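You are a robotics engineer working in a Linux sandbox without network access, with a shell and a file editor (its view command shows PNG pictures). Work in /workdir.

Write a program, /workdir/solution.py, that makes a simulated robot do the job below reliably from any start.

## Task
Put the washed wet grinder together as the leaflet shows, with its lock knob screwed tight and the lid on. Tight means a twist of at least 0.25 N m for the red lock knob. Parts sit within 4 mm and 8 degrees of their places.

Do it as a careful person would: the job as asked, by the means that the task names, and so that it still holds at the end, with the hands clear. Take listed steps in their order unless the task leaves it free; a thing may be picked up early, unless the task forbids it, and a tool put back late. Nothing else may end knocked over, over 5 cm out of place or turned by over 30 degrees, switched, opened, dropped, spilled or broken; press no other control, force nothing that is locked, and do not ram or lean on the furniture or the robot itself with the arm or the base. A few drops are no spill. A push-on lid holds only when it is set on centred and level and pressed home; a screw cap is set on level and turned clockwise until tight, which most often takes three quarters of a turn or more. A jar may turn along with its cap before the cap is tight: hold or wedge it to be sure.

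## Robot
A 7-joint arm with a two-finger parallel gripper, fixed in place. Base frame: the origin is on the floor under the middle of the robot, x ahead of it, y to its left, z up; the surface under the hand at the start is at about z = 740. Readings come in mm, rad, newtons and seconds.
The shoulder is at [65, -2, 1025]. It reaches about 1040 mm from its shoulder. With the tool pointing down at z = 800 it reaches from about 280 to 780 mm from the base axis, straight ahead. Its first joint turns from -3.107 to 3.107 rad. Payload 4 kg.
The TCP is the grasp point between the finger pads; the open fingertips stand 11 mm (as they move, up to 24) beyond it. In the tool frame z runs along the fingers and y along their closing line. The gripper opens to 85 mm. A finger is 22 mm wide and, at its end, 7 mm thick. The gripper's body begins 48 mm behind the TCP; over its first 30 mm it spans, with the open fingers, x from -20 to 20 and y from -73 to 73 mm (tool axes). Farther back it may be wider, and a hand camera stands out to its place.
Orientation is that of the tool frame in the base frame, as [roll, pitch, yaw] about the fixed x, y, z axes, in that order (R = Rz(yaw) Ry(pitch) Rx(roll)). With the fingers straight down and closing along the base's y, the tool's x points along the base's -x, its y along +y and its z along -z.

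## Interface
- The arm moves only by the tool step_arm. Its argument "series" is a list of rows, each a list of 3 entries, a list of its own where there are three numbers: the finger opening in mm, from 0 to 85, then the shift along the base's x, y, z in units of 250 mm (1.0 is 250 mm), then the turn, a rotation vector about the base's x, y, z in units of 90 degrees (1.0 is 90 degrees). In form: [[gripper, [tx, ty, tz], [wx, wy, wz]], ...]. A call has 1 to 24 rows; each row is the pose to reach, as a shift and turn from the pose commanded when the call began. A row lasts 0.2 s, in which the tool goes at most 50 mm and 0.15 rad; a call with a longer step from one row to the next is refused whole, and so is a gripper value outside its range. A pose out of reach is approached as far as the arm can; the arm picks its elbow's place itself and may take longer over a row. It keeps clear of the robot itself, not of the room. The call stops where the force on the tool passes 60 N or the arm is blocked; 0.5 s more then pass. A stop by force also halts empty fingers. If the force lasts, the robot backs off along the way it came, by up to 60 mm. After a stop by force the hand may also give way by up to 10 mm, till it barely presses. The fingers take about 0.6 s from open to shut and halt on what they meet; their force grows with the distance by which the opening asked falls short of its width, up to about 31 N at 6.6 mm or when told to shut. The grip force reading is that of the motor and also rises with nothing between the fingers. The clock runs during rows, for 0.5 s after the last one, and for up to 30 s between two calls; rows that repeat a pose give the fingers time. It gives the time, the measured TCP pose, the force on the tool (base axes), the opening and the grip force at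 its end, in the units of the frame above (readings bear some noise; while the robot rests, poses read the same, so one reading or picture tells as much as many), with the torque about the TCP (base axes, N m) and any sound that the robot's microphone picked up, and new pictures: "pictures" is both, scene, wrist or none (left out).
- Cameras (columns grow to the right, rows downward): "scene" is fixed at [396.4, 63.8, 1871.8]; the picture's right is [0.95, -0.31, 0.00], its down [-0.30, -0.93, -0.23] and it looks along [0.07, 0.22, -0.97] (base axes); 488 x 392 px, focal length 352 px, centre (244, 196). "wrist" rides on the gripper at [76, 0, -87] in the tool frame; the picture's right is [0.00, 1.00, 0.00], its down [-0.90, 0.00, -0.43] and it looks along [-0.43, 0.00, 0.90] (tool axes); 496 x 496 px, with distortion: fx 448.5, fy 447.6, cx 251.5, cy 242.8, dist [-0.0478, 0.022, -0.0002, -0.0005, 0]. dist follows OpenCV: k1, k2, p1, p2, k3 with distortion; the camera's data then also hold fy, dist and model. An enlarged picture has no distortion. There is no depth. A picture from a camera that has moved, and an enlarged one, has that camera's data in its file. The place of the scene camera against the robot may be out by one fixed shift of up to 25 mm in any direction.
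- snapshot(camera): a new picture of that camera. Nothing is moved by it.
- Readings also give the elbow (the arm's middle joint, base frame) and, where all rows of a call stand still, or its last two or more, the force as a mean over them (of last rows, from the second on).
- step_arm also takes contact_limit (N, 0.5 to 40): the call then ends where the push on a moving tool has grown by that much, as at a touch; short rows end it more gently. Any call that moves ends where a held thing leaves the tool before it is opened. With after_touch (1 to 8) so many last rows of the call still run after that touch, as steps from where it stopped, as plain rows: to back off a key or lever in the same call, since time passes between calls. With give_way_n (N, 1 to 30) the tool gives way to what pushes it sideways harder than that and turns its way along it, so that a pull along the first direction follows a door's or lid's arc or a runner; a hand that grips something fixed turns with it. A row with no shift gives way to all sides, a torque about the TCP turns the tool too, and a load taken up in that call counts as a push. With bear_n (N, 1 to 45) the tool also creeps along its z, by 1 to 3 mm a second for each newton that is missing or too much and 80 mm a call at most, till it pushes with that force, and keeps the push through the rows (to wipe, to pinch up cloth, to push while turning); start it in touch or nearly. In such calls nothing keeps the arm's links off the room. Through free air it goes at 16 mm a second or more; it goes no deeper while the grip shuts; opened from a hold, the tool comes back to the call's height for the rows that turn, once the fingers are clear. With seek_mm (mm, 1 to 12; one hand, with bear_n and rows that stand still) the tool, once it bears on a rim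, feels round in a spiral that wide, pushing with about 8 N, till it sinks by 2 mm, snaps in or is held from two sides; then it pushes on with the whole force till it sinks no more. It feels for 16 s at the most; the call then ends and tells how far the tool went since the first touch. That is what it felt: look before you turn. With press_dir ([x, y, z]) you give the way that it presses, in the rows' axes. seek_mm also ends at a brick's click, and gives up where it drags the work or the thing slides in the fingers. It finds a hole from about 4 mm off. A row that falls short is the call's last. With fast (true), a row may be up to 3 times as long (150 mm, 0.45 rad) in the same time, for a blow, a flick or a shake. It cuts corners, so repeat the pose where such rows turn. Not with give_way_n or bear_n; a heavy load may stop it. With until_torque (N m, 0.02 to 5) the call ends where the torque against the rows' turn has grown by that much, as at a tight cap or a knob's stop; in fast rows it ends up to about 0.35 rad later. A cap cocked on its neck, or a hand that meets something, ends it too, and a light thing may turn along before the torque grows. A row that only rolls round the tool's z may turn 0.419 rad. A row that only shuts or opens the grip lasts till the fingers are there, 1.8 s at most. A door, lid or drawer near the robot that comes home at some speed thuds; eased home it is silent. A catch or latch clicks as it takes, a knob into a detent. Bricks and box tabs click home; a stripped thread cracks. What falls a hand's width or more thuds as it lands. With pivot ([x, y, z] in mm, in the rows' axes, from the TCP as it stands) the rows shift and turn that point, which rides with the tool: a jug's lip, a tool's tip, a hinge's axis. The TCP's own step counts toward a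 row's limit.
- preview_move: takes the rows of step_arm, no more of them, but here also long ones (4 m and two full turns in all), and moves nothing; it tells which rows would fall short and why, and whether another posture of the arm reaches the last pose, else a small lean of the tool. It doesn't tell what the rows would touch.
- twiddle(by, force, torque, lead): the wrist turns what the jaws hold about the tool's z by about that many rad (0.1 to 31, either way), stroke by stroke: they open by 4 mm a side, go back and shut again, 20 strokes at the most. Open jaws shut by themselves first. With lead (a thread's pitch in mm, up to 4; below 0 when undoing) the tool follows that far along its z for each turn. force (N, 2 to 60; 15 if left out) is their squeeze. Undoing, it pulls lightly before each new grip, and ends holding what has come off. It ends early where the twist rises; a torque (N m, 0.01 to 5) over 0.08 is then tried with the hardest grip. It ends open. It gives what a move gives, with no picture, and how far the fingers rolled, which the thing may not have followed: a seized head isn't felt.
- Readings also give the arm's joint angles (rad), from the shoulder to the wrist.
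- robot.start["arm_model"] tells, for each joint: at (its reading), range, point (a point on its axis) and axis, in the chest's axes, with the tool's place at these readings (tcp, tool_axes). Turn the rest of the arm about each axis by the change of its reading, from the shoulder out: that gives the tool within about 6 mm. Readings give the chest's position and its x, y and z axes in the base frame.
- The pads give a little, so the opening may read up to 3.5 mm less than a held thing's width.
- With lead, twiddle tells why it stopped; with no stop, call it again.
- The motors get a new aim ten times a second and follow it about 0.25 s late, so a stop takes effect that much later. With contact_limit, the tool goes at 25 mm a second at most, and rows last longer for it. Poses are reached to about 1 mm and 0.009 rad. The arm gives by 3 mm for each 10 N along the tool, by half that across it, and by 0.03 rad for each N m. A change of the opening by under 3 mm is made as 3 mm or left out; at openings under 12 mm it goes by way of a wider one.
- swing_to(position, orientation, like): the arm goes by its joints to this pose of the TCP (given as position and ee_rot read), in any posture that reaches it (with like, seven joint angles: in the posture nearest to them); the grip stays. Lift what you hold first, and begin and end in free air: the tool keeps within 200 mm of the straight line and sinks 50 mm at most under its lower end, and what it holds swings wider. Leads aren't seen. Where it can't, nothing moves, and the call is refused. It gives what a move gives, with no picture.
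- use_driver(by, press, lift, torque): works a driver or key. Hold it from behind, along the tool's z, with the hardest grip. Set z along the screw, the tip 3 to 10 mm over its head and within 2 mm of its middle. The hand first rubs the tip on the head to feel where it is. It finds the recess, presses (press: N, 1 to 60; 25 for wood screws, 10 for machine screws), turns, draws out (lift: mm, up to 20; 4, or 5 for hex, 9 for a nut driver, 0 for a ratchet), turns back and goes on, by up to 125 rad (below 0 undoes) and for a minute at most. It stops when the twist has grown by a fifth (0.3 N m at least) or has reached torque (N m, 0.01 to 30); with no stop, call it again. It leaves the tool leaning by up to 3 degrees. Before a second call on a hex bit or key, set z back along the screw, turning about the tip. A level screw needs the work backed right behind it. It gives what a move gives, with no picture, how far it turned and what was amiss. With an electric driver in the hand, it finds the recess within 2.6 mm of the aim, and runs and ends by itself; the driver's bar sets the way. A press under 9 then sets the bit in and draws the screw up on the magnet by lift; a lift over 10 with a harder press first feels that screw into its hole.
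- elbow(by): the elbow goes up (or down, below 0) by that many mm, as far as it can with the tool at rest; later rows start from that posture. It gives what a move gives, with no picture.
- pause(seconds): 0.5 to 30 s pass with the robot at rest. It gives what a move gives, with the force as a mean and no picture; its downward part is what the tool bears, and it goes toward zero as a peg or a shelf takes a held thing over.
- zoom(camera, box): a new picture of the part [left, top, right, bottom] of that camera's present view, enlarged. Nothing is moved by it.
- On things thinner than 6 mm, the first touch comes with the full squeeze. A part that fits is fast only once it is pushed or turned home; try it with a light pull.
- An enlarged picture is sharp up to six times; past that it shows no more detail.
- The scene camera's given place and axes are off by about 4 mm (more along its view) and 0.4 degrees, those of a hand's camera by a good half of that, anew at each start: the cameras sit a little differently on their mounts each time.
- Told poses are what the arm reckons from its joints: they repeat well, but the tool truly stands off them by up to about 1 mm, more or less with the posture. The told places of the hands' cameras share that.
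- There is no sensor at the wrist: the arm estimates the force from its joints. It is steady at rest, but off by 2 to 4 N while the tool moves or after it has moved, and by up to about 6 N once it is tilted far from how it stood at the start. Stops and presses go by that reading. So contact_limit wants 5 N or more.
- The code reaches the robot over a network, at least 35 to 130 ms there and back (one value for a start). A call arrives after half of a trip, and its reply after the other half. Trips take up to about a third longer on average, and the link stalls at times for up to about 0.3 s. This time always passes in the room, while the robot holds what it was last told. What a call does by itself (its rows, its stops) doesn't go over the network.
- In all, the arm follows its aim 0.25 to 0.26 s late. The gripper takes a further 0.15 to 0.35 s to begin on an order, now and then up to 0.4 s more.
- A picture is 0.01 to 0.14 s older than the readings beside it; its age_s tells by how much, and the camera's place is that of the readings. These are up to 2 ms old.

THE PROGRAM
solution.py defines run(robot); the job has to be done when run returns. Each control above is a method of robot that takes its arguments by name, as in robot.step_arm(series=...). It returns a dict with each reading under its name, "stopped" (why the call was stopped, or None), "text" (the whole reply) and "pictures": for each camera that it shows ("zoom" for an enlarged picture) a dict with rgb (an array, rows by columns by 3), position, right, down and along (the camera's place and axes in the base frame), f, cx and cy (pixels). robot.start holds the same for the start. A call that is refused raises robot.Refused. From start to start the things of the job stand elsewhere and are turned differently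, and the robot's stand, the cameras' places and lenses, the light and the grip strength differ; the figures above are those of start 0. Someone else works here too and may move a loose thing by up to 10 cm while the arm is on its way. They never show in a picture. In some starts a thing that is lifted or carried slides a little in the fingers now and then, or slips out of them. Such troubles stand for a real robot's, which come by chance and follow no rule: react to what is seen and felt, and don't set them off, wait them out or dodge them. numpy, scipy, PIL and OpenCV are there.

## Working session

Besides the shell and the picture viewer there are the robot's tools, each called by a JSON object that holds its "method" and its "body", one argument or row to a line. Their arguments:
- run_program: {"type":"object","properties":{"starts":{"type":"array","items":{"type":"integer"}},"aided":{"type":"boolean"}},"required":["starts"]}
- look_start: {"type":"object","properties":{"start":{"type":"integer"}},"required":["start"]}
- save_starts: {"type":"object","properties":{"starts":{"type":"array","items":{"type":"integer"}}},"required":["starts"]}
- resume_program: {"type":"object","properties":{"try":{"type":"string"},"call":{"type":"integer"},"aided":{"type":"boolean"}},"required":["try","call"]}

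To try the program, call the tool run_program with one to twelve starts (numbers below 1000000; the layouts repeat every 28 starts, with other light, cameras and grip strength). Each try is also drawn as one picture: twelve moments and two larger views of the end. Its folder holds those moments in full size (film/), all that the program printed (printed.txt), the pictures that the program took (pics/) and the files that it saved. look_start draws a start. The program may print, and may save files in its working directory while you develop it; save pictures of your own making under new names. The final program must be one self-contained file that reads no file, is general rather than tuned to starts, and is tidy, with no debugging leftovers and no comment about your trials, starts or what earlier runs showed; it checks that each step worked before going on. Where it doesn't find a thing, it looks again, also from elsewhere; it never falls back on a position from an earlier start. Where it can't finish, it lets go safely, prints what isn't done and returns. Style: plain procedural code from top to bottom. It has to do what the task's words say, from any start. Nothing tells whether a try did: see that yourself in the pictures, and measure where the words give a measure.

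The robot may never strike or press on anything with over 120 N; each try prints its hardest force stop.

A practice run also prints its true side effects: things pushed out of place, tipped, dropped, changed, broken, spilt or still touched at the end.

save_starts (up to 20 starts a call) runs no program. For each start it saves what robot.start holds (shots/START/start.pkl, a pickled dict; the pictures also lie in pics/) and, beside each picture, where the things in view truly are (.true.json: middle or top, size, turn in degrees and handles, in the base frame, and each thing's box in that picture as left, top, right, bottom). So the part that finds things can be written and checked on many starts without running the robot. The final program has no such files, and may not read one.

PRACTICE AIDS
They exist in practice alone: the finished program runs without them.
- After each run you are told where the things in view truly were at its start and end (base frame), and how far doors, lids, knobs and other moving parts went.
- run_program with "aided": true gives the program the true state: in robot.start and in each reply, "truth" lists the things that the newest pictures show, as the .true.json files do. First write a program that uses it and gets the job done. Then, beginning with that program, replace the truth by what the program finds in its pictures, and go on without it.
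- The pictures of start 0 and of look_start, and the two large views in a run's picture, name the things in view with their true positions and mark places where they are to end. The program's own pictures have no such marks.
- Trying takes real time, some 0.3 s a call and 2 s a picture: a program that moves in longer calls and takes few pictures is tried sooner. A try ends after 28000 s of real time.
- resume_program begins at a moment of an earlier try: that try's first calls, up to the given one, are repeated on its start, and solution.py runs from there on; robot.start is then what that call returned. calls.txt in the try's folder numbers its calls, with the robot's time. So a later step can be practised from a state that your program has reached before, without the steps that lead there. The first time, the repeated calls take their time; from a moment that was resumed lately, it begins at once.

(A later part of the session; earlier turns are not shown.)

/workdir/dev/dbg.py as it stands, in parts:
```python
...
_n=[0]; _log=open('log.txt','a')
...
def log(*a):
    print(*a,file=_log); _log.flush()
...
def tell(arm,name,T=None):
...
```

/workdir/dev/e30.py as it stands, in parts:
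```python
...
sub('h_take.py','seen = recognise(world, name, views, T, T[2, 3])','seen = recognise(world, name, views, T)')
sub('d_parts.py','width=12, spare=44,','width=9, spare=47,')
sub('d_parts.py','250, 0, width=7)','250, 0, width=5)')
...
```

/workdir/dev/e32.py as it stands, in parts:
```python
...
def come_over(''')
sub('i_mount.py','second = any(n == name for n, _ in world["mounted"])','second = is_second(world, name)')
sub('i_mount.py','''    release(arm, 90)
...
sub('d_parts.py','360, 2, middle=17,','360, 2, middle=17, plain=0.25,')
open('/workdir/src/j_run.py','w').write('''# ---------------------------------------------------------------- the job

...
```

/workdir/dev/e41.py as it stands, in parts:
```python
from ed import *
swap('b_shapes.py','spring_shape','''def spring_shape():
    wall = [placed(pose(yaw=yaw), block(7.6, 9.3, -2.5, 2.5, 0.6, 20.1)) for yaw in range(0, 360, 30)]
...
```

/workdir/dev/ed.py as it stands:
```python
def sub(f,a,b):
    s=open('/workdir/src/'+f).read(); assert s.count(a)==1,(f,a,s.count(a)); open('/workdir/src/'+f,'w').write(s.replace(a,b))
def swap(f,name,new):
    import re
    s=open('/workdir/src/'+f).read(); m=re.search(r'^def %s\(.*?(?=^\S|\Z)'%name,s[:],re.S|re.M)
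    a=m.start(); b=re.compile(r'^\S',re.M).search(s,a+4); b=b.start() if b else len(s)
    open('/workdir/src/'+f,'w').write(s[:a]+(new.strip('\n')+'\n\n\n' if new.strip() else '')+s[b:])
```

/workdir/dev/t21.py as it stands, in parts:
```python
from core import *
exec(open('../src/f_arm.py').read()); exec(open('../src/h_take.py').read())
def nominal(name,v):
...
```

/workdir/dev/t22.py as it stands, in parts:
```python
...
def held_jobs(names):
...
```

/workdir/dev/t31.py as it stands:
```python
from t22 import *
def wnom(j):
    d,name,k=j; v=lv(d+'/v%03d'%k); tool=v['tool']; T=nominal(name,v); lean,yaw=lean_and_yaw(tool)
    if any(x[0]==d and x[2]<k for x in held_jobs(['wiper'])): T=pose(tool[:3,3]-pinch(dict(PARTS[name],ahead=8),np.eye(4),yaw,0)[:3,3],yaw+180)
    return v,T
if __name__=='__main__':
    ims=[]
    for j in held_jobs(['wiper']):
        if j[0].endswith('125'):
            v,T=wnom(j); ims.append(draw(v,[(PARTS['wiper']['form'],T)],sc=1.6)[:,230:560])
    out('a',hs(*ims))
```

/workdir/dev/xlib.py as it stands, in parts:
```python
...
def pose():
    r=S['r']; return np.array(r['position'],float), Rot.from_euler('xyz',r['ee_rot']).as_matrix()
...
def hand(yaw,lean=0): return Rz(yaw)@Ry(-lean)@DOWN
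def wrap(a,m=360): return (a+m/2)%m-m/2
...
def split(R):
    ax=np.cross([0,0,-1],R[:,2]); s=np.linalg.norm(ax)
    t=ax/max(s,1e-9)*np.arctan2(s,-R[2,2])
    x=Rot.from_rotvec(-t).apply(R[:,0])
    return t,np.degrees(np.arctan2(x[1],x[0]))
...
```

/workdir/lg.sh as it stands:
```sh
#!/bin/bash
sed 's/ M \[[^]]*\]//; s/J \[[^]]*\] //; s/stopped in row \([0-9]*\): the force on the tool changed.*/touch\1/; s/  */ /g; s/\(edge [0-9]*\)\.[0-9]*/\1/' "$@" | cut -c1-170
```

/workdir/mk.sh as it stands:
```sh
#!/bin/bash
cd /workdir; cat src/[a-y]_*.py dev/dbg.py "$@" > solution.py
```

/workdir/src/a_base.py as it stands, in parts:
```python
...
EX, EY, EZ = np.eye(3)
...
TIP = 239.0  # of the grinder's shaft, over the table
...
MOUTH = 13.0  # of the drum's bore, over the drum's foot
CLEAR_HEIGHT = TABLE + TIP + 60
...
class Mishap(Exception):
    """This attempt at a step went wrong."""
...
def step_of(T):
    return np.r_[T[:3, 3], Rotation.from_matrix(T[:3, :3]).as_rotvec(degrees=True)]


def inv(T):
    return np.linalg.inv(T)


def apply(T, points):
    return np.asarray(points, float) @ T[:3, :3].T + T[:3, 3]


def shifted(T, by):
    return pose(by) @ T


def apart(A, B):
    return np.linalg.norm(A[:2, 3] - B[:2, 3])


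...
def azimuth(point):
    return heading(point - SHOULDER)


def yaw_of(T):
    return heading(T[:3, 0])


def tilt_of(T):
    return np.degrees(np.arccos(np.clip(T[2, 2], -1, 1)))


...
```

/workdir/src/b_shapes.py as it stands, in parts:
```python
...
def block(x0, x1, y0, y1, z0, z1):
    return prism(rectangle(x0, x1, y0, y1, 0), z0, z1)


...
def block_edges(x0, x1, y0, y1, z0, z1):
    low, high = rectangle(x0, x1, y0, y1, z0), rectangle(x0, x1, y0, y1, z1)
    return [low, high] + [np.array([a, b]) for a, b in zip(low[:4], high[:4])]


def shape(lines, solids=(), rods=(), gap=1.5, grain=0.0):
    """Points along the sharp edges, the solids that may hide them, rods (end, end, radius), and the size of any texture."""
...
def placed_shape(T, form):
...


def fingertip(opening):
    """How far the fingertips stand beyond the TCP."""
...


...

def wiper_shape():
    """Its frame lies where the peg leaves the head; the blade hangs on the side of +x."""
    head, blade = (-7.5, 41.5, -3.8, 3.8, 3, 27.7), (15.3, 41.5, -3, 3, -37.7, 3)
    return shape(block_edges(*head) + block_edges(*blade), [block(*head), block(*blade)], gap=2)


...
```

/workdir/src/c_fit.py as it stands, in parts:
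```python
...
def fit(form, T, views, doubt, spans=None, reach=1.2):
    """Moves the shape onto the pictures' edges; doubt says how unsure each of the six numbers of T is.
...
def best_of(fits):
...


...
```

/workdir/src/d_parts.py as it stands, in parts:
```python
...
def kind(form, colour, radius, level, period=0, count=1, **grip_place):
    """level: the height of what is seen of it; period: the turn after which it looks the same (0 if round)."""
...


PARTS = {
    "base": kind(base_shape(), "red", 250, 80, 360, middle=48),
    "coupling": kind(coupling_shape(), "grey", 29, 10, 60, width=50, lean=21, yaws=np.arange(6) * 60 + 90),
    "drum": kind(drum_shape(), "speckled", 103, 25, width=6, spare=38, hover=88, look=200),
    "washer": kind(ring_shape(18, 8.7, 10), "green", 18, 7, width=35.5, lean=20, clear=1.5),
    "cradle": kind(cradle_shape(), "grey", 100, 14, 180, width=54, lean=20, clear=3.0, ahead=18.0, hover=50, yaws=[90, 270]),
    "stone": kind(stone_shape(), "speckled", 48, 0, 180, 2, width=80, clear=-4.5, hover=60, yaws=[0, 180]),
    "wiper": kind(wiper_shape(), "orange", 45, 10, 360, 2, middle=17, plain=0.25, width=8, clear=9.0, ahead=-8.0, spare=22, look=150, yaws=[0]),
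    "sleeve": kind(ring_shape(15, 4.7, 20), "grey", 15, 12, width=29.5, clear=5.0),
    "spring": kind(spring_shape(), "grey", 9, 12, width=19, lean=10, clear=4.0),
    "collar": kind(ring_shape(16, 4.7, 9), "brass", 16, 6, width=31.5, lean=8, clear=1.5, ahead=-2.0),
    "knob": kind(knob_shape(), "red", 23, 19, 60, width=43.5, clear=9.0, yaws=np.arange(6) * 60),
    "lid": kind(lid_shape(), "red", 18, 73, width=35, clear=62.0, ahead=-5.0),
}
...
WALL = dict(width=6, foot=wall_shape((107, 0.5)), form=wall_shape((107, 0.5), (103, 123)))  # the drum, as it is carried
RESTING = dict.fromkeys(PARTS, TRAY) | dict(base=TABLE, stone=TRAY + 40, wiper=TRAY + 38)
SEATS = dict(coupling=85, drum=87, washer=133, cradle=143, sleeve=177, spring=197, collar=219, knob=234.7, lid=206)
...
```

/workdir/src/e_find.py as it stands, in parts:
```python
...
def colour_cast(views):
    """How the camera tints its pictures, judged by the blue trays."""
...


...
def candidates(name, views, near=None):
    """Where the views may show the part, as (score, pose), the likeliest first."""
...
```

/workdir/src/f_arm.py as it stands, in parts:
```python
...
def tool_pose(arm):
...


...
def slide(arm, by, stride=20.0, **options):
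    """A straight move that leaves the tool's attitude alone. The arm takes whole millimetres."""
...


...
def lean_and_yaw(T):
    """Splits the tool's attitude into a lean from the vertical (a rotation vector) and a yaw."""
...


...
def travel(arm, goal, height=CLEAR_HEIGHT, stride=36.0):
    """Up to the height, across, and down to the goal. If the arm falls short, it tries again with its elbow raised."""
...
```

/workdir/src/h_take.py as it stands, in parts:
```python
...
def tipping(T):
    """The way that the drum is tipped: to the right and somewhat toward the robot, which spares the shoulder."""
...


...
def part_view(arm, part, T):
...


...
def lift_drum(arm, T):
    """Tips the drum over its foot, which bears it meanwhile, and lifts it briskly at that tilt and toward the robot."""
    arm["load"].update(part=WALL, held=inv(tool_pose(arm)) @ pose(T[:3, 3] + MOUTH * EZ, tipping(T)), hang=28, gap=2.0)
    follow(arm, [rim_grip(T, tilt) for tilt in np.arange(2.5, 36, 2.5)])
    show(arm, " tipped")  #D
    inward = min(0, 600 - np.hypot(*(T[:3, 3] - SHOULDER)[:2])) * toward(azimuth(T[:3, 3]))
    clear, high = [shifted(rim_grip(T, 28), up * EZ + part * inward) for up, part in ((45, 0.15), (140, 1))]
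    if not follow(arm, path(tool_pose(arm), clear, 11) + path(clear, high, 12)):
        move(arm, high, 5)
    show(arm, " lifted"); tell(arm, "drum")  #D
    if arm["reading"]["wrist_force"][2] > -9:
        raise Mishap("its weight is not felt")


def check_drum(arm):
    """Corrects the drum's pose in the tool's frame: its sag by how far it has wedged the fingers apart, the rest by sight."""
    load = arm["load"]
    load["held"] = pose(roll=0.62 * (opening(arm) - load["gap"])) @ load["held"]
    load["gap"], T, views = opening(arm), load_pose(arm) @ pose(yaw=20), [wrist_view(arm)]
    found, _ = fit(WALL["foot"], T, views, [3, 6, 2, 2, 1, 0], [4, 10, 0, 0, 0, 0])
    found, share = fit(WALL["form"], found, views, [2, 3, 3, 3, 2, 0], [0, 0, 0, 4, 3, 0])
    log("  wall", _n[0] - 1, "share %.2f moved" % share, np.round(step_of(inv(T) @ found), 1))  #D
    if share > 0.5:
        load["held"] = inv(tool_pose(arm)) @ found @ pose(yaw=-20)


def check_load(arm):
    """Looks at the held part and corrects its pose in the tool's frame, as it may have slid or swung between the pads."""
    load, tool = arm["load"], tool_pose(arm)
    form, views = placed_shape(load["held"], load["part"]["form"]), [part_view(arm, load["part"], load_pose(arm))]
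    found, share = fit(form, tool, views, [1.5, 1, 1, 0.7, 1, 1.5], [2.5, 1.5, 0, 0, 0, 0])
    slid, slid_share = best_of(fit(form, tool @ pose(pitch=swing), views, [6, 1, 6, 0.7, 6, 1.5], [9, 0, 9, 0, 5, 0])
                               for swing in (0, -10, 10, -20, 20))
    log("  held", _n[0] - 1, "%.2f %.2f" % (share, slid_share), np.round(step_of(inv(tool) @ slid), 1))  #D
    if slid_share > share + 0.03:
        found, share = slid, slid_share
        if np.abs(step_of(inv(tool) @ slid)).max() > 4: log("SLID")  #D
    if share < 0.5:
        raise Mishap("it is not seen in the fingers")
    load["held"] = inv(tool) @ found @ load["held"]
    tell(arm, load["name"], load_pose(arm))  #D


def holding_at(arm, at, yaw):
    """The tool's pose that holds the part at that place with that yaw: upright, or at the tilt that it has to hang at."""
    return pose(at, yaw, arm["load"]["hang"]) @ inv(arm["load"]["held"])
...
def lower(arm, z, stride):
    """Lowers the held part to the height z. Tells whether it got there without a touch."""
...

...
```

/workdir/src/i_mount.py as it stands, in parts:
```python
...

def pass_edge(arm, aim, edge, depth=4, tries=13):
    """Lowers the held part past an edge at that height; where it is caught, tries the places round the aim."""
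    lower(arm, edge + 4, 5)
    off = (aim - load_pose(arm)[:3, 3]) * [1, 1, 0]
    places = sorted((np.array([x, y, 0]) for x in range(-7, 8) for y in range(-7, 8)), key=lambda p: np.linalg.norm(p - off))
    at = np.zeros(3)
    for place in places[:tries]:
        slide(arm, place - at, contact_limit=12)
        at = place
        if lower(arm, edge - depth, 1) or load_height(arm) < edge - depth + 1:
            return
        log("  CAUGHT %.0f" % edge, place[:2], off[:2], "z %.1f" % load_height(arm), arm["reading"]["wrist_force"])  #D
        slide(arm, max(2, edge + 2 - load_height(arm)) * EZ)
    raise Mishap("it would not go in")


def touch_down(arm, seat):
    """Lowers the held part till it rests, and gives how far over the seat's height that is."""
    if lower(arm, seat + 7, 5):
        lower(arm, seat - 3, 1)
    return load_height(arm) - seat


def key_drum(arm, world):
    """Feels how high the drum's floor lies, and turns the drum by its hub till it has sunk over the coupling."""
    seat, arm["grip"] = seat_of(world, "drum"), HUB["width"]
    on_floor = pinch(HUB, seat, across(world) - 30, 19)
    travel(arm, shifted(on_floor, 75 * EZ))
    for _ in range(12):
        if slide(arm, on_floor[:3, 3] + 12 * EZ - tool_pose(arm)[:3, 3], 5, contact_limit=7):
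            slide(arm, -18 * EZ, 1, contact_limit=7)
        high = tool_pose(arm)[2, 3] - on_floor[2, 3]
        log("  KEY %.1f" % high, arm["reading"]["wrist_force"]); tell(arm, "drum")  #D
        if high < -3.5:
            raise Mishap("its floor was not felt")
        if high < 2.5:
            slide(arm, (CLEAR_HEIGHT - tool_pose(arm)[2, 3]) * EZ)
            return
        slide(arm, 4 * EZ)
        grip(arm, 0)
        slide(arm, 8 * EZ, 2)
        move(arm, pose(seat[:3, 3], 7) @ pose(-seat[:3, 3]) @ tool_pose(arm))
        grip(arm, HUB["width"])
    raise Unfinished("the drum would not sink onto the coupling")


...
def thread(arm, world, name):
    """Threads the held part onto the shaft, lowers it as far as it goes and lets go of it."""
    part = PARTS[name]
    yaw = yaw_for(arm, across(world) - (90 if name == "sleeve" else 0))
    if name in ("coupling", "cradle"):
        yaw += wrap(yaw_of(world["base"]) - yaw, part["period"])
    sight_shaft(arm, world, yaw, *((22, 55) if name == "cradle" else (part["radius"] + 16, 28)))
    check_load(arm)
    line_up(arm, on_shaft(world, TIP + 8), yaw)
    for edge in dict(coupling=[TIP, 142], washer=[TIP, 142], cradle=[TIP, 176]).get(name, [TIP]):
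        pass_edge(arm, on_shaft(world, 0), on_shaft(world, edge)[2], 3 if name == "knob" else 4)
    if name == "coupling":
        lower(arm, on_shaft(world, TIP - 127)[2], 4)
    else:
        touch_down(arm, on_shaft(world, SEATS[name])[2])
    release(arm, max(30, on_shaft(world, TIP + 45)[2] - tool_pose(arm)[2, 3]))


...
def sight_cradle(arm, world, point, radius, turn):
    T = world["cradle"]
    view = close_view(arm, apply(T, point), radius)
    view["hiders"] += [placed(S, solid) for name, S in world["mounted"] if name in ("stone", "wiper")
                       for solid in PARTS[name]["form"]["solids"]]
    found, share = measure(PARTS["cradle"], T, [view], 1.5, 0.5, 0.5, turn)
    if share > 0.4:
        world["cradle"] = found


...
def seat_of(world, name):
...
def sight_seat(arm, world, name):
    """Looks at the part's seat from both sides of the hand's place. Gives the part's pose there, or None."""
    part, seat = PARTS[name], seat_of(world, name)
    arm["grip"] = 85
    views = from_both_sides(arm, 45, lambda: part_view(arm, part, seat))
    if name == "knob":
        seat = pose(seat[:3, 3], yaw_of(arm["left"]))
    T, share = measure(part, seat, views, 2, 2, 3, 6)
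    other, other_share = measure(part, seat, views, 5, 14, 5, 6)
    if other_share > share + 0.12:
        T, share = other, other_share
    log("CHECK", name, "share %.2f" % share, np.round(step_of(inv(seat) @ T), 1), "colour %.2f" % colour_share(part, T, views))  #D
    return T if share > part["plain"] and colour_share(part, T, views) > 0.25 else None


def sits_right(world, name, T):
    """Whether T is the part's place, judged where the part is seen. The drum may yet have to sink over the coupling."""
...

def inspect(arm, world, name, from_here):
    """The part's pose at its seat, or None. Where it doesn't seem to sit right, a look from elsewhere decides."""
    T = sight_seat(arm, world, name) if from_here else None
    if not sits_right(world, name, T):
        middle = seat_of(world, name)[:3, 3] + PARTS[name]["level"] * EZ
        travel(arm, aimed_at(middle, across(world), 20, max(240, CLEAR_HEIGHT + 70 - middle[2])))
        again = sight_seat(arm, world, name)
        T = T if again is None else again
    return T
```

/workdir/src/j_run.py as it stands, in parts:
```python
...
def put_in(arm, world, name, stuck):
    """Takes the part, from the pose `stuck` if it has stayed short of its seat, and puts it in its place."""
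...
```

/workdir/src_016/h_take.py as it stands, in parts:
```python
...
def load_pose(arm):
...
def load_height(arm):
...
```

View /workdir/pics/a.png

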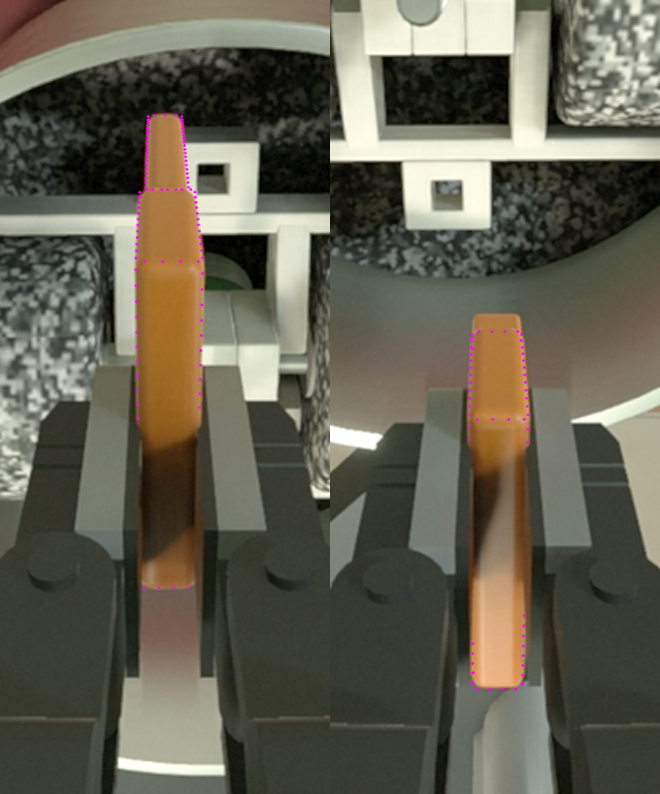

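```bash
cd /workdir/dev && cat > t32.py <<'EOF'
from t31 import *
def wiper(z0,w,hw):
    bl=[(-7.5, 41.5, -hw, hw, 3, 27.7), (15.3, 41.5, -3, 3, -37.7, 3),(-w,w,-w,w,z0,3)]
    return shape(sum((block_edges(*b) for b in bl),[]),[block(*b) for b in bl],gap=2)
def job(a):
    j,p=a; v,T=wnom(j); tool=v['tool']; f=placed_shape(inv(tool)@T,wiper(*p))
    r=[fit(f,tool,[v],[1.5,1,1,.4,.4,1.5],[2.5,1.5,0,0,0,0]),best_of(fit(f,tool@pose((-.7*z,0,z)),[v],[6,1,6,.4,.4,1.5],[12,0,3,0,0,0]) for z in (-8,-4,0,4,8)),
       best_of(fit(f,tool@pose(pitch=s),[v],[6,1,6,.7,6,1.5],[9,0,9,0,5,0]) for s in (0,-10,10,-20,20))]
    c=(inv(tool)@T)[:3,3]
    return [x[1] for x in r],[np.r_[(apply(inv(tool)@x[0],c)-c)[[0,2]],step_of(inv(tool)@x[0])[4]] for x in r]
if __name__=='__main__':
  J=held_jobs(['wiper'])
  with Pool(8) as P:
    for p in [(-11,3.8,3.8),(-12.5,3.8,3.8),(-12,3.9,4)]:
        R=P.map(job,[(j,p) for j in J]); print(p,np.round(np.mean([r[0] for r in R],0)*100))
        for j,(s,st) in zip(J,R):
            k=int(np.argmax(np.array(s)-[0,.03,.03+.004*abs(st[2][2])]-.006*np.linalg.norm(np.array(st)[:,:2],axis=1)))
            if k and np.abs(st[k]).max()>2.5: print(' ',j[0][-3:],'%.2f %.2f'%(s[0],s[k]),st[k],end=';')
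        print()
EOF
python3 t32.py 2>&1 | tail -70 | sed 's/  */ /g' | cut -c1-600
```

```text
(-11, 3.8, 3.8) [82. 85. 86.]
 111 0.73 0.80 [ 3.3 -0.3 0. ]; 115 0.77 0.93 [-1.2 1.5 -4.2]; 117 0.73 0.87 [ 4.6 -1. -0.1]; 119 0.64 0.88 [-1.7 1.8 -4.6]; 120 0.80 0.87 [ 3. -5.4 -0. ]; 127 0.71 0.83 [1.6 1.6 5.2]; 129 0.79 0.88 [-0.2 3.8 0. ];
(-12.5, 3.8, 3.8) [80. 84. 85.]
 109 0.75 0.83 [ 1.3 1.5 -9.3]; 111 0.72 0.82 [ 0.6 4.1 -8.5]; 115 0.77 0.93 [-1.2 1.5 -4.2]; 117 0.79 0.85 [ 4.8 -1.2 0. ]; 119 0.64 0.88 [-1.7 1.8 -4.6]; 119 0.67 0.76 [ 0.8 -3.3 -2.6]; 121 0.76 0.86 [-2.4 2.7 0.1]; 122 0.82 0.88 [-3. 2.5 -0. ]; 125 0.67 0.81 [ 0.1 2.5 -9.9]; 127 0.71 0.83 [1.6 1.6 5.2];
(-12, 3.9, 4) [80. 84. 87.]
 111 0.79 0.88 [-1. 3.2 -2.7]; 115 0.66 0.93 [-1.6 2.2 -4. ]; 115 0.77 0.89 [-2.2 3.5 1.4]; 117 0.80 0.88 [ 0.3 2.6 -0. ]; 119 0.55 0.81 [-1.9 2. -4.7]; 121 0.75 0.88 [-2.4 2.8 0.1]; 122 0.75 0.90 [-3. 3. -1.4]; 128 0.81 0.92 [-1.3 3.1 0.4]; 129 0.76 0.92 [-1.4 4.9 0. ];
```

```bash
cd /workdir; for s in 120 122 126; do awk '/^== wiper/{p=1} /^== sleeve/{p=0} p' runs/034_start$s/log.txt | grep -E "ERR|low|TRUE|CHECK" | ./lg.sh | cut -c1-130; done; echo; for d in runs/03[34]_start*; do awk '/^==/{s=$2} /^ low/{printf "%s %s ", substr(s,1,3), $2} END{print ""}' $d/log.txt; done | head -18
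```

```text
 ERR wiper [ 0. 0.4 -0.3] tilt 0.5/0
 low 895.8 t418 [383.1, 411.9, 928.8] F [-0.8, 0.1, 4.7] g 8.0 23.7 j3/7 [-50. -24.] 
CHECK wiper share 0.40 [ 0.6 0.1 -0.5 -0.7 0.2 1.1] colour 0.78
TRUE wiper ([605.0, -31.0, 777.0], -45.0, 0) ([388.0, 419.0, 891.0], -37.0, 5)
 ERR wiper [ 0.8 -0. 0.2] tilt 0.2/0
 low 896.3 t475 [303.4, 305.3, 929.4] F [0.7, 0.4, 5.2] g 8.0 23.4 j3/7 [-55. -26.] 
CHECK wiper share 0.57 [ 1.4 0.2 -0.7 -0. 3.2 0.9] colour 0.89
TRUE wiper ([299.0, 299.0, 892.0], 144.0, 4) ([388.0, 419.0, 892.0], -36.0, 4)
 ERR wiper [-0.7 0.4 0.4] tilt 0.3/0
 low 896.3 t400 [424.1, 533.3, 929.6] F [0.5, -0.3, 2.2] g 8.1 34.8 j3/7 [-13. -26.] 
CHECK wiper share 0.42 [-2.2 0.5 -1.5 0.2 -1.3 -1.3] colour 0.73
TRUE wiper ([611.0, 49.0, 777.0], -46.0, 0) ([432.0, 539.0, 890.0], -56.0, 5)
 ERR wiper [-0.5 0.6 -0.1] tilt 0.3/0
 low 896.4 t459 [315.7, 459.3, 930.1] F [0.7, -1.4, 2.8] g 8.1 34.4 j3/7 [-19. -36.] 
CHECK wiper share 0.64 [ 1. -0.1 -2.9 0.4 4.6 0.3] colour 0.83
TRUE wiper ([308.0, 455.0, 891.0], 124.0, 4) ([432.0, 539.0, 892.0], -56.0, 4)
 ERR wiper [ 0.2 0.3 -1. ] tilt 0.1/0
 low 897.0 t406 [417.0, 583.4, 929.5] F [0.3, -2.0, 2.8] g 8.0 30.5 j3/7 [ -3. -11.] 
CHECK wiper share 0.42 [-0.4 0.3 -0.4 0.1 2.2 -0.6] colour 0.72
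TRUE wiper ([641.0, 77.0, 777.0], -44.0, 0) ([423.0, 590.0, 891.0], -42.0, 4)
 ERR wiper [ 0.8 -0. -0.9] tilt 7.6/0
 low 899.3 t465 [326.0, 481.8, 932.4] F [2.5, -0.6, 7.6] g 8.0 30.8 j3/7 [ -6. -18.] 
CHECK wiper share 0.47 [ 1.3 1.1 0.7 0.1 0.8 -0.7] colour 0.86
TRUE wiper ([324.0, 478.0, 895.0], 138.0, 6) ([423.0, 590.0, 891.0], -42.0, 4)

cou 852.3 dru 848.2 was 873.4 cra 883.7 sto 903.8 sto 902.9 wip 896.3 wip 896.1 sle 916.6 spr 960.5 col 959.3 kno 975.1 lid 945.0 
cou 852.5 dru 842.4 was 874.1 cra 886.5 sto 904.4 sto 904.6 wip 897.0 wip 896.3 sle 917.4 spr 936.8 col 962.4 kno 975.7 lid 946.8 
cou 852.4 dru 864.5 was 874.4 cra 883.6 sto 903.9 sto 903.4 wip 896.8 wip 896.2 sle 917.0 spr 936.3 col 959.7 kno 975.1 lid 945.9 
cou 860.4 dru 848.2 was 873.1 cra 883.5 sto 903.6 sto 903.6 wip 894.0 wip 896.2 sle 917.0 spr 937.1 col 958.8 kno 975.8 lid 945.0 
cou 851.5 dru 845.2 was 873.7 cra 883.1 sto 902.8 sto 903.2 wip 895.8 wip 896.1 sle 917.8 spr 937.1 col 958.8 kno 750.3 kno 974.2 lid 945.5 
cou 851.4 dru 840.8 was 872.9 cra 883.8 sto 903.1 sto 903.9 wip 896.2 wip 897.2 sle 916.9 spr 967.9 col 959.1 kno 975.0 lid 949.0 
cou 852.1 dru 842.1 was 873.0 cra 887.3 sto 902.9 sto 904.8 wip 895.9 wip 895.9 sle 916.8 spr 960.1 col 958.8 kno 974.5 lid 945.1 
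cou 850.5 dru 852.0 was 873.2 cra 886.7 sto 903.6 sto 903.4 wip 896.0 wip 896.5 sle 916.9 spr 936.9 col 959.9 kno 975.1 lid 943.6 
cou 851.8 dru 845.6 was 872.6 cra 883.4 sto 903.4 sto 903.4 wip 895.8 wip 896.3 sle 917.0 spr 976.3 
cou 851.7 dru 839.3 was 872.4 cra 883.0 sto 902.7 sto 778.8 sto 904.0 wip 895.4 wip 896.8 sle 916.2 spr 937.3 col 959.1 kno 974.6 lid 944.9 
cou 850.9 dru 839.3 was 873.0 cra 883.2 sto 903.1 sto 903.1 wip 896.3 wip 896.4 sle 916.9 spr 978.5 spr 942.4 
cou 851.4 dru 842.0 was 873.1 cra 889.0 sto 904.4 sto 903.6 wip 896.2 wip 897.5 sle 916.4 spr 939.3 col 959.1 kno 974.6 lid 945.1 
cou 851.2 dru 843.2 was 872.8 cra 883.1 sto 902.5 sto 903.1 wip 896.9 wip 895.8 sle 916.2 spr 938.0 col 959.5 kno 973.4 lid 945.1 
cou 852.8 dru 851.8 was 873.6 cra 883.8 sto 903.3 sto 904.9 wip 896.2 wip 897.5 sle 917.0 spr 936.7 col 959.8 kno 975.0 lid 945.8 
cou 852.1 dru 843.1 was 874.0 cra 883.9 sto 904.5 sto 903.8 wip 897.0 wip 899.3 sle 917.6 spr 957.4 col 959.7 kno 975.4 lid 945.9 
cou 852.1 dru 868.5 was 874.1 cra 884.5 sto 904.7 sto 904.1 wip 899.3 wip 897.2 sle 917.5 spr 944.3 col 959.4 kno 975.6 
cou 851.3 dru 845.2 was 873.3 cra 884.3 sto 904.6 sto 904.1 wip 897.0 wip 896.2 sle 917.5 spr 960.7 col 959.0 kno 975.5 lid 949.3 
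cou 852.2 dru 842.2 was 873.3 cra 884.0 sto 903.5 sto 904.3 wip 896.9 wip 897.2 sle 917.3 spr 977.6 spr 966.0 col 959.7 kno 975.9 lid 957.5 lid 743.8 lid 948.6 
```

```bash
cd /workdir; for s in 124 127; do awk '/^== drum/{p=1} /^== washer/{p=0} p' runs/034_start$s/log.txt | grep -E -A1 "wall|over|MISS|low| in " | grep -v -e '^--' -e fit | ./lg.sh | cut -c1-130; grep "CAUGHT tip" runs/034_start$s/log.txt | cut -c1-70 | tail -2;  grep -m1 shaft runs/034_start$s/log.txt; done; grep -h KEY runs/03[34]*/log.txt | awk '{printf "%s ", $2}'; echo; grep -h wall runs/03[34]*/log.txt | sed 's/  */ /g' | cut -d' ' -f5,7-12 | tr '\n' ';'
```

```text
 wall 16 share 0.49 moved [ 2.7 -7.6 0.4 -2.9 -0.7 -0. ]
 over [ 376. 387.3 1056.1] 17.7 t129 [282.1, 404.1, 1104.7] F [0.3, 1.0, -17.2] g 7.9 28.3 j3/7 [-92. -8.] 
TRUE drum ([373.0, 378.0, 1054.0], -62.0, 18)
 in [368.7 391.2 971.4] 0.6 t156 [265.6, 412.9, 990.8] F [0.0, 6.1, -18.3] g 7.9 27.2 j3/7 [-77. -22.] 
TRUE drum ([369.0, 389.0, 968.0], -58.0, 3)
 low 843.2 t172 [262.3, 414.8, 910.0] F [3.5, 0.0, -4.8] g 6.5 27.7 j3/7 [-69. -31.] 
  CAUGHT tip [-0. -3.] z 982.7 [0.6, 0.7, -16.0]
  CAUGHT tip [6. 0.] z 982.1 [0.5, 1.4, -14.3]
  shaft 9 [367.8 390.7 978.7] share 0.70
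 wall 16 share 0.35 moved [ 2.5 -4.8 -0.5 -1.8 -1.3 -0. ]
 over [ 419. 488. 1054.] 18.4 t126 [326.4, 510.6, 1104.0] F [-0.7, -0.3, -16.4] g 8.9 20.3 j3/7 [-41. 10.] 
TRUE drum ([414.0, 478.0, 1049.0], -57.0, 19)
MISS [ 2.2 -4.9 -2.8 -2. -0. -1. ] 0
 in [411.9 492.3 972.2] 0.6 t141 [309.7, 521.4, 989.3] F [8.4, -5.1, -14.2] g 7.8 19.2 j3/7 [-34. -6.] 
TRUE drum ([412.0, 494.0, 943.0], -48.0, 4)
 low 868.5 t149 [309.2, 519.9, 937.0] F [0.4, -5.2, -8.4] g 5.9 19.5 j3/7 [-32. -9.] touch4
  CAUGHT tip [0. 0.] z 979.9 [1.0, -1.0, -11.0]
  CAUGHT tip [3. 0.] z 980.0 [0.7, -1.5, -10.1]
  shaft 9 [412.1 491.4 978.8] share 0.77
-0.0 0.6 -0.1 0.3 0.2 0.5 0.3 0.1 -0.2 -0.3 0.8 0.0 -0.0 0.2 0.3 0.8 0.9 0.0 
0.82 [ 0.5 -11.2 -0.2 -4.2 0.1;0.81 [ 1.1 -12.8 -0.8 -3.3 -0.4;0.89 [ 1.2 -10. -1.5 -2.4 -0.4;0.74 [ 1. -3.2 -1.6 -3.4 -1.;0.55 [ 1.7 -1.5 -0.1 -1.6 -1.7;0.76 [ 1.8 -2.3 1.6 -2.8 -1.;0.74 [ 1.2 -3.5 0.3 -1.6 0.3;0.41 [ 2.9 -10.6 -0.4 -1.4 -1.3;0.71 [ -0.6 -13.3 0.1 -3.3 2.8;0.85 [ 3.7 -3.7 0.1 -1.5 -1.4;0.86 [ 2.4 -4.9 0.6 -2.2 -1.3;0.79 [ 0.2 -12.9 -1. -3. 0.;0.49 [ 2.7 -7.6 0.4 -2.9 -0.7;0.50 [ 0.1 -14.8 0.7 -1.8 1.7;0.93 [-0.2 -7. -0.2 -3.3 0.9 -0.;0.35 [ 2.5 -4.8 -0.5 -1.8 -1.3;0.58 [ 1.4 -9.5 0.6 -3.9 0.5;0.73 [ 0.8 -3.1 0.2 -2.3 0.2;
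```

```bash
cd /workdir/dev && cat > e42.py <<'EOF'
from ed import *
swap('b_shapes.py','wiper_shape','''def wiper_shape():
    """Its head, blade and peg. Its frame lies where the peg leaves the head; the blade hangs on the side of +x."""
    pieces = [(-7.5, 41.5, -3.8, 3.8, 3, 27.7), (15.3, 41.5, -3, 3, -37.7, 3), (-3.8, 3.8, -3.8, 3.8, -11.5, 3)]
    return shape([edge for piece in pieces for edge in block_edges(*piece)], [block(*piece) for piece in pieces], gap=2)
''')
swap('d_parts.py','kind','''def kind(form, colour, radius, level, period=0, count=1, **habits):
    """level: the height of what is seen of it; period: the turn after which it looks the same (0 if round)."""
    usual = dict(middle=0,  # how far along its x the middle of its colour lies
                 plain=0.45,  # the share of its edges that shows at its seat
                 sure=0.03,  # how much better a fit has to be to show that it has slid in the fingers
                 swings=True,  # whether a picture can tell how it has swung between the pads
                 yaws=None, lean=0, clear=2.0, ahead=0.0,  # how it is gripped
                 spare=16,  # how much wider than it the fingers open
                 look=110, hover=32)  # the heights over the grip from which it is looked at
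    return usual | habits | dict(form=form, colour=colour, radius=radius, level=level, period=period, count=count)
''')
sub('d_parts.py','middle=17, plain=0.25,','middle=17, plain=0.25, sure=0.11,')
sub('d_parts.py','"grey", 9, 12, width=19,','"grey", 9, 12, sure=0.08, swings=False, width=19,')
sub('d_parts.py','"red", 18, 73, width=35,','"red", 18, 73, sure=0.1, swings=False, width=35,')
swap('h_take.py','check_load','''def check_load(arm):
    """Looks at the held part and corrects its pose in the tool's frame, as it may have slid or swung between the pads."""
    load, part, tool = arm["load"], arm["load"]["part"], tool_pose(arm)
    form, views = placed_shape(load["held"], part["form"]), [part_view(arm, part, load_pose(arm))]
    found, share = fit(form, tool, views, [1.5, 1, 1, 0.4, 0.4, 1.5], [2.5, 1.5, 0, 0, 0, 0])
    moved, moved_share = best_of(fit(form, tool @ pose((-0.7 * deeper, 0, deeper)), views, [6, 1, 6, 0.4, 0.4, 1.5], [12, 0, 3, 0, 0, 0])
                                 for deeper in (0, -4, 4, -8, 8))
    for swing in (0, -10, 10, -20, 20) * part["swings"]:
        swung, swung_share = fit(form, tool @ pose(pitch=swing), views, [6, 1, 6, 0.7, 6, 1.5], [9, 0, 9, 0, 5, 0])
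        moved, moved_share = best_of([(moved, moved_share), (swung, swung_share - 0.004 * abs(step_of(inv(tool) @ swung)[4]))])
    log("  held", _n[0] - 1, "%.2f %.2f" % (share, moved_share), np.round(step_of(inv(tool) @ moved), 1))  #D
    if moved_share > share + part["sure"]:
        found, share = moved, moved_share
        if np.abs(step_of(inv(tool) @ moved)).max() > 4: log("SLID")  #D
    if share < 0.45:
        raise Mishap("it is not seen in the fingers")
    load["held"] = inv(tool) @ found @ load["held"]
    tell(arm, load["name"], load_pose(arm))  #D
''')
sub('h_take.py','''    arm["load"].update(part=WALL, held=inv(tool_pose(arm)) @ pose(T[:3, 3] + MOUTH * EZ, tipping(T)), hang=28, gap=2.0)
''','''    hanging = pose(T[:3, 3] + MOUTH * EZ, tipping(T)) @ pose(yaw=20) @ DRUM_SWING @ pose(yaw=-20)
    arm["load"].update(part=WALL, held=inv(tool_pose(arm)) @ hanging, hang=28, gap=2.0)
''')
sub('h_take.py','''    if share > 0.5:
        load["held"]''','''    if share > 0.4:
        load["held"]''')
sub('d_parts.py','RESTING =','DRUM_SWING = pose((1.5, -7.5, 0), roll=-2.7)  # how it settles in the fingers as they take its weight\nRESTING =')
swap('i_mount.py','pass_edge','''def pass_edge(arm, aim, edge, depth):
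    """Lowers the held part by `depth` past an edge at that height.

    Where it is caught, the places round the aim are tried, most of all along the pads, as it can slide only that way.
    """
    lower(arm, edge + 4, 5)
    off = aim - load_pose(arm)[:3, 3]
    to_hand = pose(yaw=-lean_and_yaw(tool_pose(arm))[1])
    places = sorted(np.mgrid[-8:9, -8:9, :1].reshape(3, -1).T, key=lambda p: np.linalg.norm(apply(to_hand, p - off) * [0.4, 1, 0]))
    at = np.zeros(3)
    for place in places[:19]:
        slide(arm, place - at, contact_limit=12)
        at = place
        lower(arm, edge - depth, 1)
        if load_height(arm) < edge - depth + max(1.5, depth / 4):
            return
        log("  CAUGHT %.0f" % edge, place[:2], off[:2], "z %.1f" % load_height(arm), arm["reading"]["wrist_force"])  #D
        slide(arm, max(2, edge + 2 - load_height(arm)) * EZ)
    raise Mishap("it would not go in")
''')
swap('i_mount.py','touch_down','''def touch_down(arm, seat):
    """Lowers the held part till it rests, at about the seat's height."""
    if lower(arm, seat + 7, 5):
        lower(arm, seat - 7, 1)


def feel(arm, touching, force):
    """Lowers the fingertips till they press with that force. Gives how far over the pose `touching` that is."""
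    if slide(arm, touching[:3, 3] + 12 * EZ - tool_pose(arm)[:3, 3], 5, contact_limit=7):
        slide(arm, -20 * EZ, 1, contact_limit=force)
    log("  FEEL %.1f" % (tool_pose(arm)[2, 3] - touching[2, 3]), arm["reading"]["wrist_force"])  #D
    return tool_pose(arm)[2, 3] - touching[2, 3]
''')
sub('i_mount.py','''        if slide(arm, on_floor[:3, 3] + 12 * EZ - tool_pose(arm)[:3, 3], 5, contact_limit=7):
            slide(arm, -18 * EZ, 1, contact_limit=7)
        high = tool_pose(arm)[2, 3] - on_floor[2, 3]
        log("  KEY %.1f" % high, arm["reading"]["wrist_force"]); tell(arm, "drum")  #D
''','''        high = feel(arm, on_floor, 7)
''')
sub('i_mount.py','3 if name == "knob" else 4)','12 if edge == TIP and name != "knob" else 4)')
sub('i_mount.py','''def inspect(''','''def pressed_home(arm, world, name):
    """Presses on the top of a wiper or the lid with shut fingers, and tells whether it is felt to lie on its seat."""
    seat, (top, slack) = seat_of(world, name), TOPS[name]
    facing = azimuth(seat[:3, 3])
    yaw = facing + wrap(yaw_of(seat) - facing, 180) * (name == "wiper")
    touching, arm["grip"] = hand(seat[:3, 3] + (top + fingertip(0)) * EZ, yaw), 0
    travel(arm, shifted(touching, 60 * EZ))
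    high = feel(arm, touching, 10)
    slide(arm, max(40, CLEAR_HEIGHT - tool_pose(arm)[2, 3]) * EZ)
    return -3 < high < slack


def seated(arm, world, name, T):
    return sits_right(world, name, T) and (name not in TOPS or pressed_home(arm, world, name))


def inspect(''')
sub('i_mount.py','    if other_share > share + 0.12:','    if other_share > share + 0.12 and other[2, 3] > seat[2, 3] - 4:')
sub('d_parts.py','ORDER =','TOPS = dict(wiper=(28, 2.5), lid=(77, 1.8))  # the heights of their tops, and how much higher they may be felt\nORDER =')
sub('j_run.py','''            if not sits_right(world, name, T):
                put_in(arm, world, name, T)
                T = inspect(arm, world, name, True)
            if not sits_right(world, name, T):
                raise Mishap("it is not seen in its place")
''','''            if not seated(arm, world, name, T):
                put_in(arm, world, name, T)
                T = inspect(arm, world, name, True)
                if not seated(arm, world, name, T):
                    raise Mishap("it is not in its place")
''')
EOF
python3 e42.py; cat > t33.py <<'EOF'
from t22 import *
def check_jobs(names):
    jobs=[]
    for d in sorted(glob.glob('../runs/03[34]_start*')):
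        L=open(d+'/log.txt').read().split('\n')
        for i,l in enumerate(L):
            if l.startswith('CHECK') and l.split()[1] in names:
                n=[float(x) for x in re.findall(r'-?\d+\.?\d*',L[i-2])]
                T=pose(n[1:4],n[4]-n[12])@pose(-np.array(n[7:10]))
                jobs.append((d,l.split()[1],int(n[0]),T))
    return jobs
def job(j):
    d,name,k,T=j; v=[lv(d+'/v%03d'%x) for x in (k-1,k)]; p=PARTS[name]; t=6*bool(p['period'])
    A,a=fit(p['form'],T,v,[2,2,2,3,3,t],[2,2,0,0,0,t]); B,b=fit(p['form'],T,v,[5,5,14,5,5,t],[5,5,14,0,0,t])
    if b>a+.12 and B[2,3]>T[2,3]-4: A,a=B,b
    o=apply(A,p['level']*EZ)-apply(T,p['level']*EZ)
    return '%s:%.2f%s'%(d[-2:],a,'' if np.abs(o).max()<2.5 and tilt_of(A)<6 else '(%.0f,%.0f,%.0f)'%(np.hypot(*o[:2]),o[2],tilt_of(A)))
if __name__=='__main__':
  with Pool(8) as P:
    for name in ('stone','spring','wiper','lid'): print(name,*P.map(job,check_jobs([name])))
EOF
python3 t33.py 2>&1 | tail -6
```

```text
stone 05:0.38 05:0.49 09:0.40 09:0.54 11:0.44 11:0.56 15:0.50 15:0.56 16:0.56 16:0.54 17:0.57 17:0.57 18:0.45 18:0.47 19:0.45 19:0.47 20:0.42 20:0.62 21:0.54 21:0.55 22:0.60 22:0.51 23:0.51 23:0.47 24:0.42 24:0.54 25:0.43 25:0.55 26:0.50 26:0.59 27:0.47 27:0.47 28:0.42 28:0.60 29:0.44 29:0.58
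spring 05:0.75 09:0.73 11:0.77 15:0.71 16:0.80 17:0.76 18:0.68 19:0.70 20:0.31(6,-1,1) 20:0.17 20:0.17 20:0.36(6,-1,1) 20:0.31(5,1,2) 20:0.33(5,0,2) 20:0.16 21:0.78 22:0.33(6,6,3) 22:0.41(6,5,1) 22:0.34(6,1,0) 22:0.30(6,-3,0) 22:0.32(6,-0,1) 22:0.31(4,10,5) 23:0.76 24:0.72 25:0.75 26:0.78 27:0.80 28:0.74 29:0.21 29:0.37(5,11,1) 29:0.38(4,13,1) 29:0.68
wiper 05:0.33 05:0.48 09:0.42 09:0.53 11:0.44 11:0.51 15:0.41 15:0.59 16:0.41 16:0.54 17:0.38(2,-3,0) 17:0.54 18:0.40 18:0.54 19:0.36 19:0.51 20:0.39 20:0.54 21:0.39 21:0.54 22:0.38 22:0.55 23:0.35 23:0.46 24:0.38 24:0.51 25:0.38 25:0.53 26:0.41 26:0.47 27:0.38 27:0.49 28:0.39 28:0.45 29:0.42 29:0.52
lid 05:0.64 09:0.60 11:0.63 15:0.63 16:0.67 17:0.57(5,1,3) 17:0.75(5,3,3) 17:0.61(4,1,2) 18:0.69 19:0.58 21:0.66 23:0.70 24:0.61 25:0.68 26:0.71 28:0.76(5,3,2) 28:0.68(4,1,3) 28:0.73(4,2,3) 29:0.74(5,3,2) 29:0.78(4,2,4) 29:0.78(4,2,4) 29:0.71(3,3,2)
```

```bash
cd /workdir/dev && python3 - <<'EOF'
from ed import *
sub('d_parts.py','"grey", 9, 12, sure','"grey", 9, 12, plain=0.52, sure')
sub('d_parts.py','180, 2, width=80','180, 2, plain=0.28, width=80')
EOF
cat > t34.py <<'EOF'
from t22 import *
def job(d):
    L=open(d+'/log.txt').read().split('\n'); o={}
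    k=int([l for l in L if l.startswith('  fit')][0].split()[1])
    V=[v for v in (lv(d+'/v%03d'%x) for x in range(2,k-1)) if v['focal'][0]<500 and v['camera'][2,3]>1250]; c=colour_cast(V); V=[dict(v,cast=c) for v in V]
    for name in ('spring','stone','wiper','lid'):
        old=[[float(x) for x in re.findall(r'-?\d+\.?\d*',l)] for l in L if l.startswith('found '+name)]
        C=candidates(name,V); good=[max([s for s,T in C if np.linalg.norm(T[:2,3]-x[:2])<14]+[0]) for x in old]
        bad=max([s for s,T in C if all(np.linalg.norm(T[:2,3]-x[:2])>30 for x in old)]+[0])
        o[name]='%.2f>%.2f/%.2f'%(min(x[3] for x in old),min(good),bad)
    i=[i for i,l in enumerate(L) if l.startswith('== spring')][0]; l=[l for l in L[i:] if l.startswith('  fit')][0]
    n=[float(x) for x in re.findall(r'-?\d+\.?\d*',l)]; T=pose(n[1:4]); k=int(n[0])
    s,A=max(candidates('spring',[lv(d+'/v%03d'%(k-1))],T),key=lambda c:c[0]); B,b=fit(PARTS['spring']['form'],A,[lv(d+'/v%03d'%k)],[4,4,.5,.3,.3,0],[4,4,0,0,0,0])
    o['look']='%.2f %.1f %.2f %.1f;'%(s,apart(A,T),b,apart(B,T))
    return o
if __name__=='__main__':
    R=Pool(8).map(job,sorted(glob.glob('../runs/034_start*')))
    for n in R[0]: print(n,*[r[n] for r in R])
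EOF
python3 t34.py 2>&1 | tail -6
```

```text
spring 1.68>1.65/1.19 1.74>1.66/1.17 1.59>1.66/1.17 1.45>1.49/1.04 1.44>1.48/1.18 1.55>1.60/1.05 1.71>1.71/1.10 1.61>1.52/1.12 1.55>1.61/1.03 1.59>1.57/1.14
stone 1.91>1.83/1.11 1.89>1.86/1.23 1.94>1.88/0.95 1.80>1.72/1.01 1.78>1.72/1.09 1.82>1.74/1.04 1.90>1.86/1.08 1.84>1.79/1.32 1.84>1.80/1.03 1.84>1.82/1.18
wiper 1.76>1.77/1.06 1.85>1.81/1.23 1.84>1.83/0.84 1.82>1.81/1.13 1.77>1.75/0.96 1.84>1.81/0.95 1.92>1.91/1.11 1.81>1.80/1.09 1.77>1.75/1.02 1.84>1.82/1.42
lid 1.83>1.78/0.93 1.80>1.77/0.94 1.85>1.82/0.95 1.72>1.68/0.84 1.91>1.87/0.91 1.85>1.82/0.92 1.78>1.77/0.97 1.80>1.79/0.85 1.80>1.78/0.95 2.00>1.98/0.92
look 1.56 0.9 0.79 0.5; 1.63 1.1 0.66 0.4; 1.64 1.4 0.65 0.5; 1.71 1.0 0.66 0.5; 1.74 1.1 0.61 0.5; 1.83 3.2 0.82 3.1; 1.67 1.3 0.74 0.4; 1.73 1.8 0.63 1.3; 1.58 2.6 0.63 1.3; 1.77 1.2 0.71 0.8;
```

```bash
cd /workdir && ./mk.sh && python3 -c "import ast;ast.parse(open('solution.py').read())" && rm -rf src_038 && cp -r src src_038
```

```text
(no output)
```

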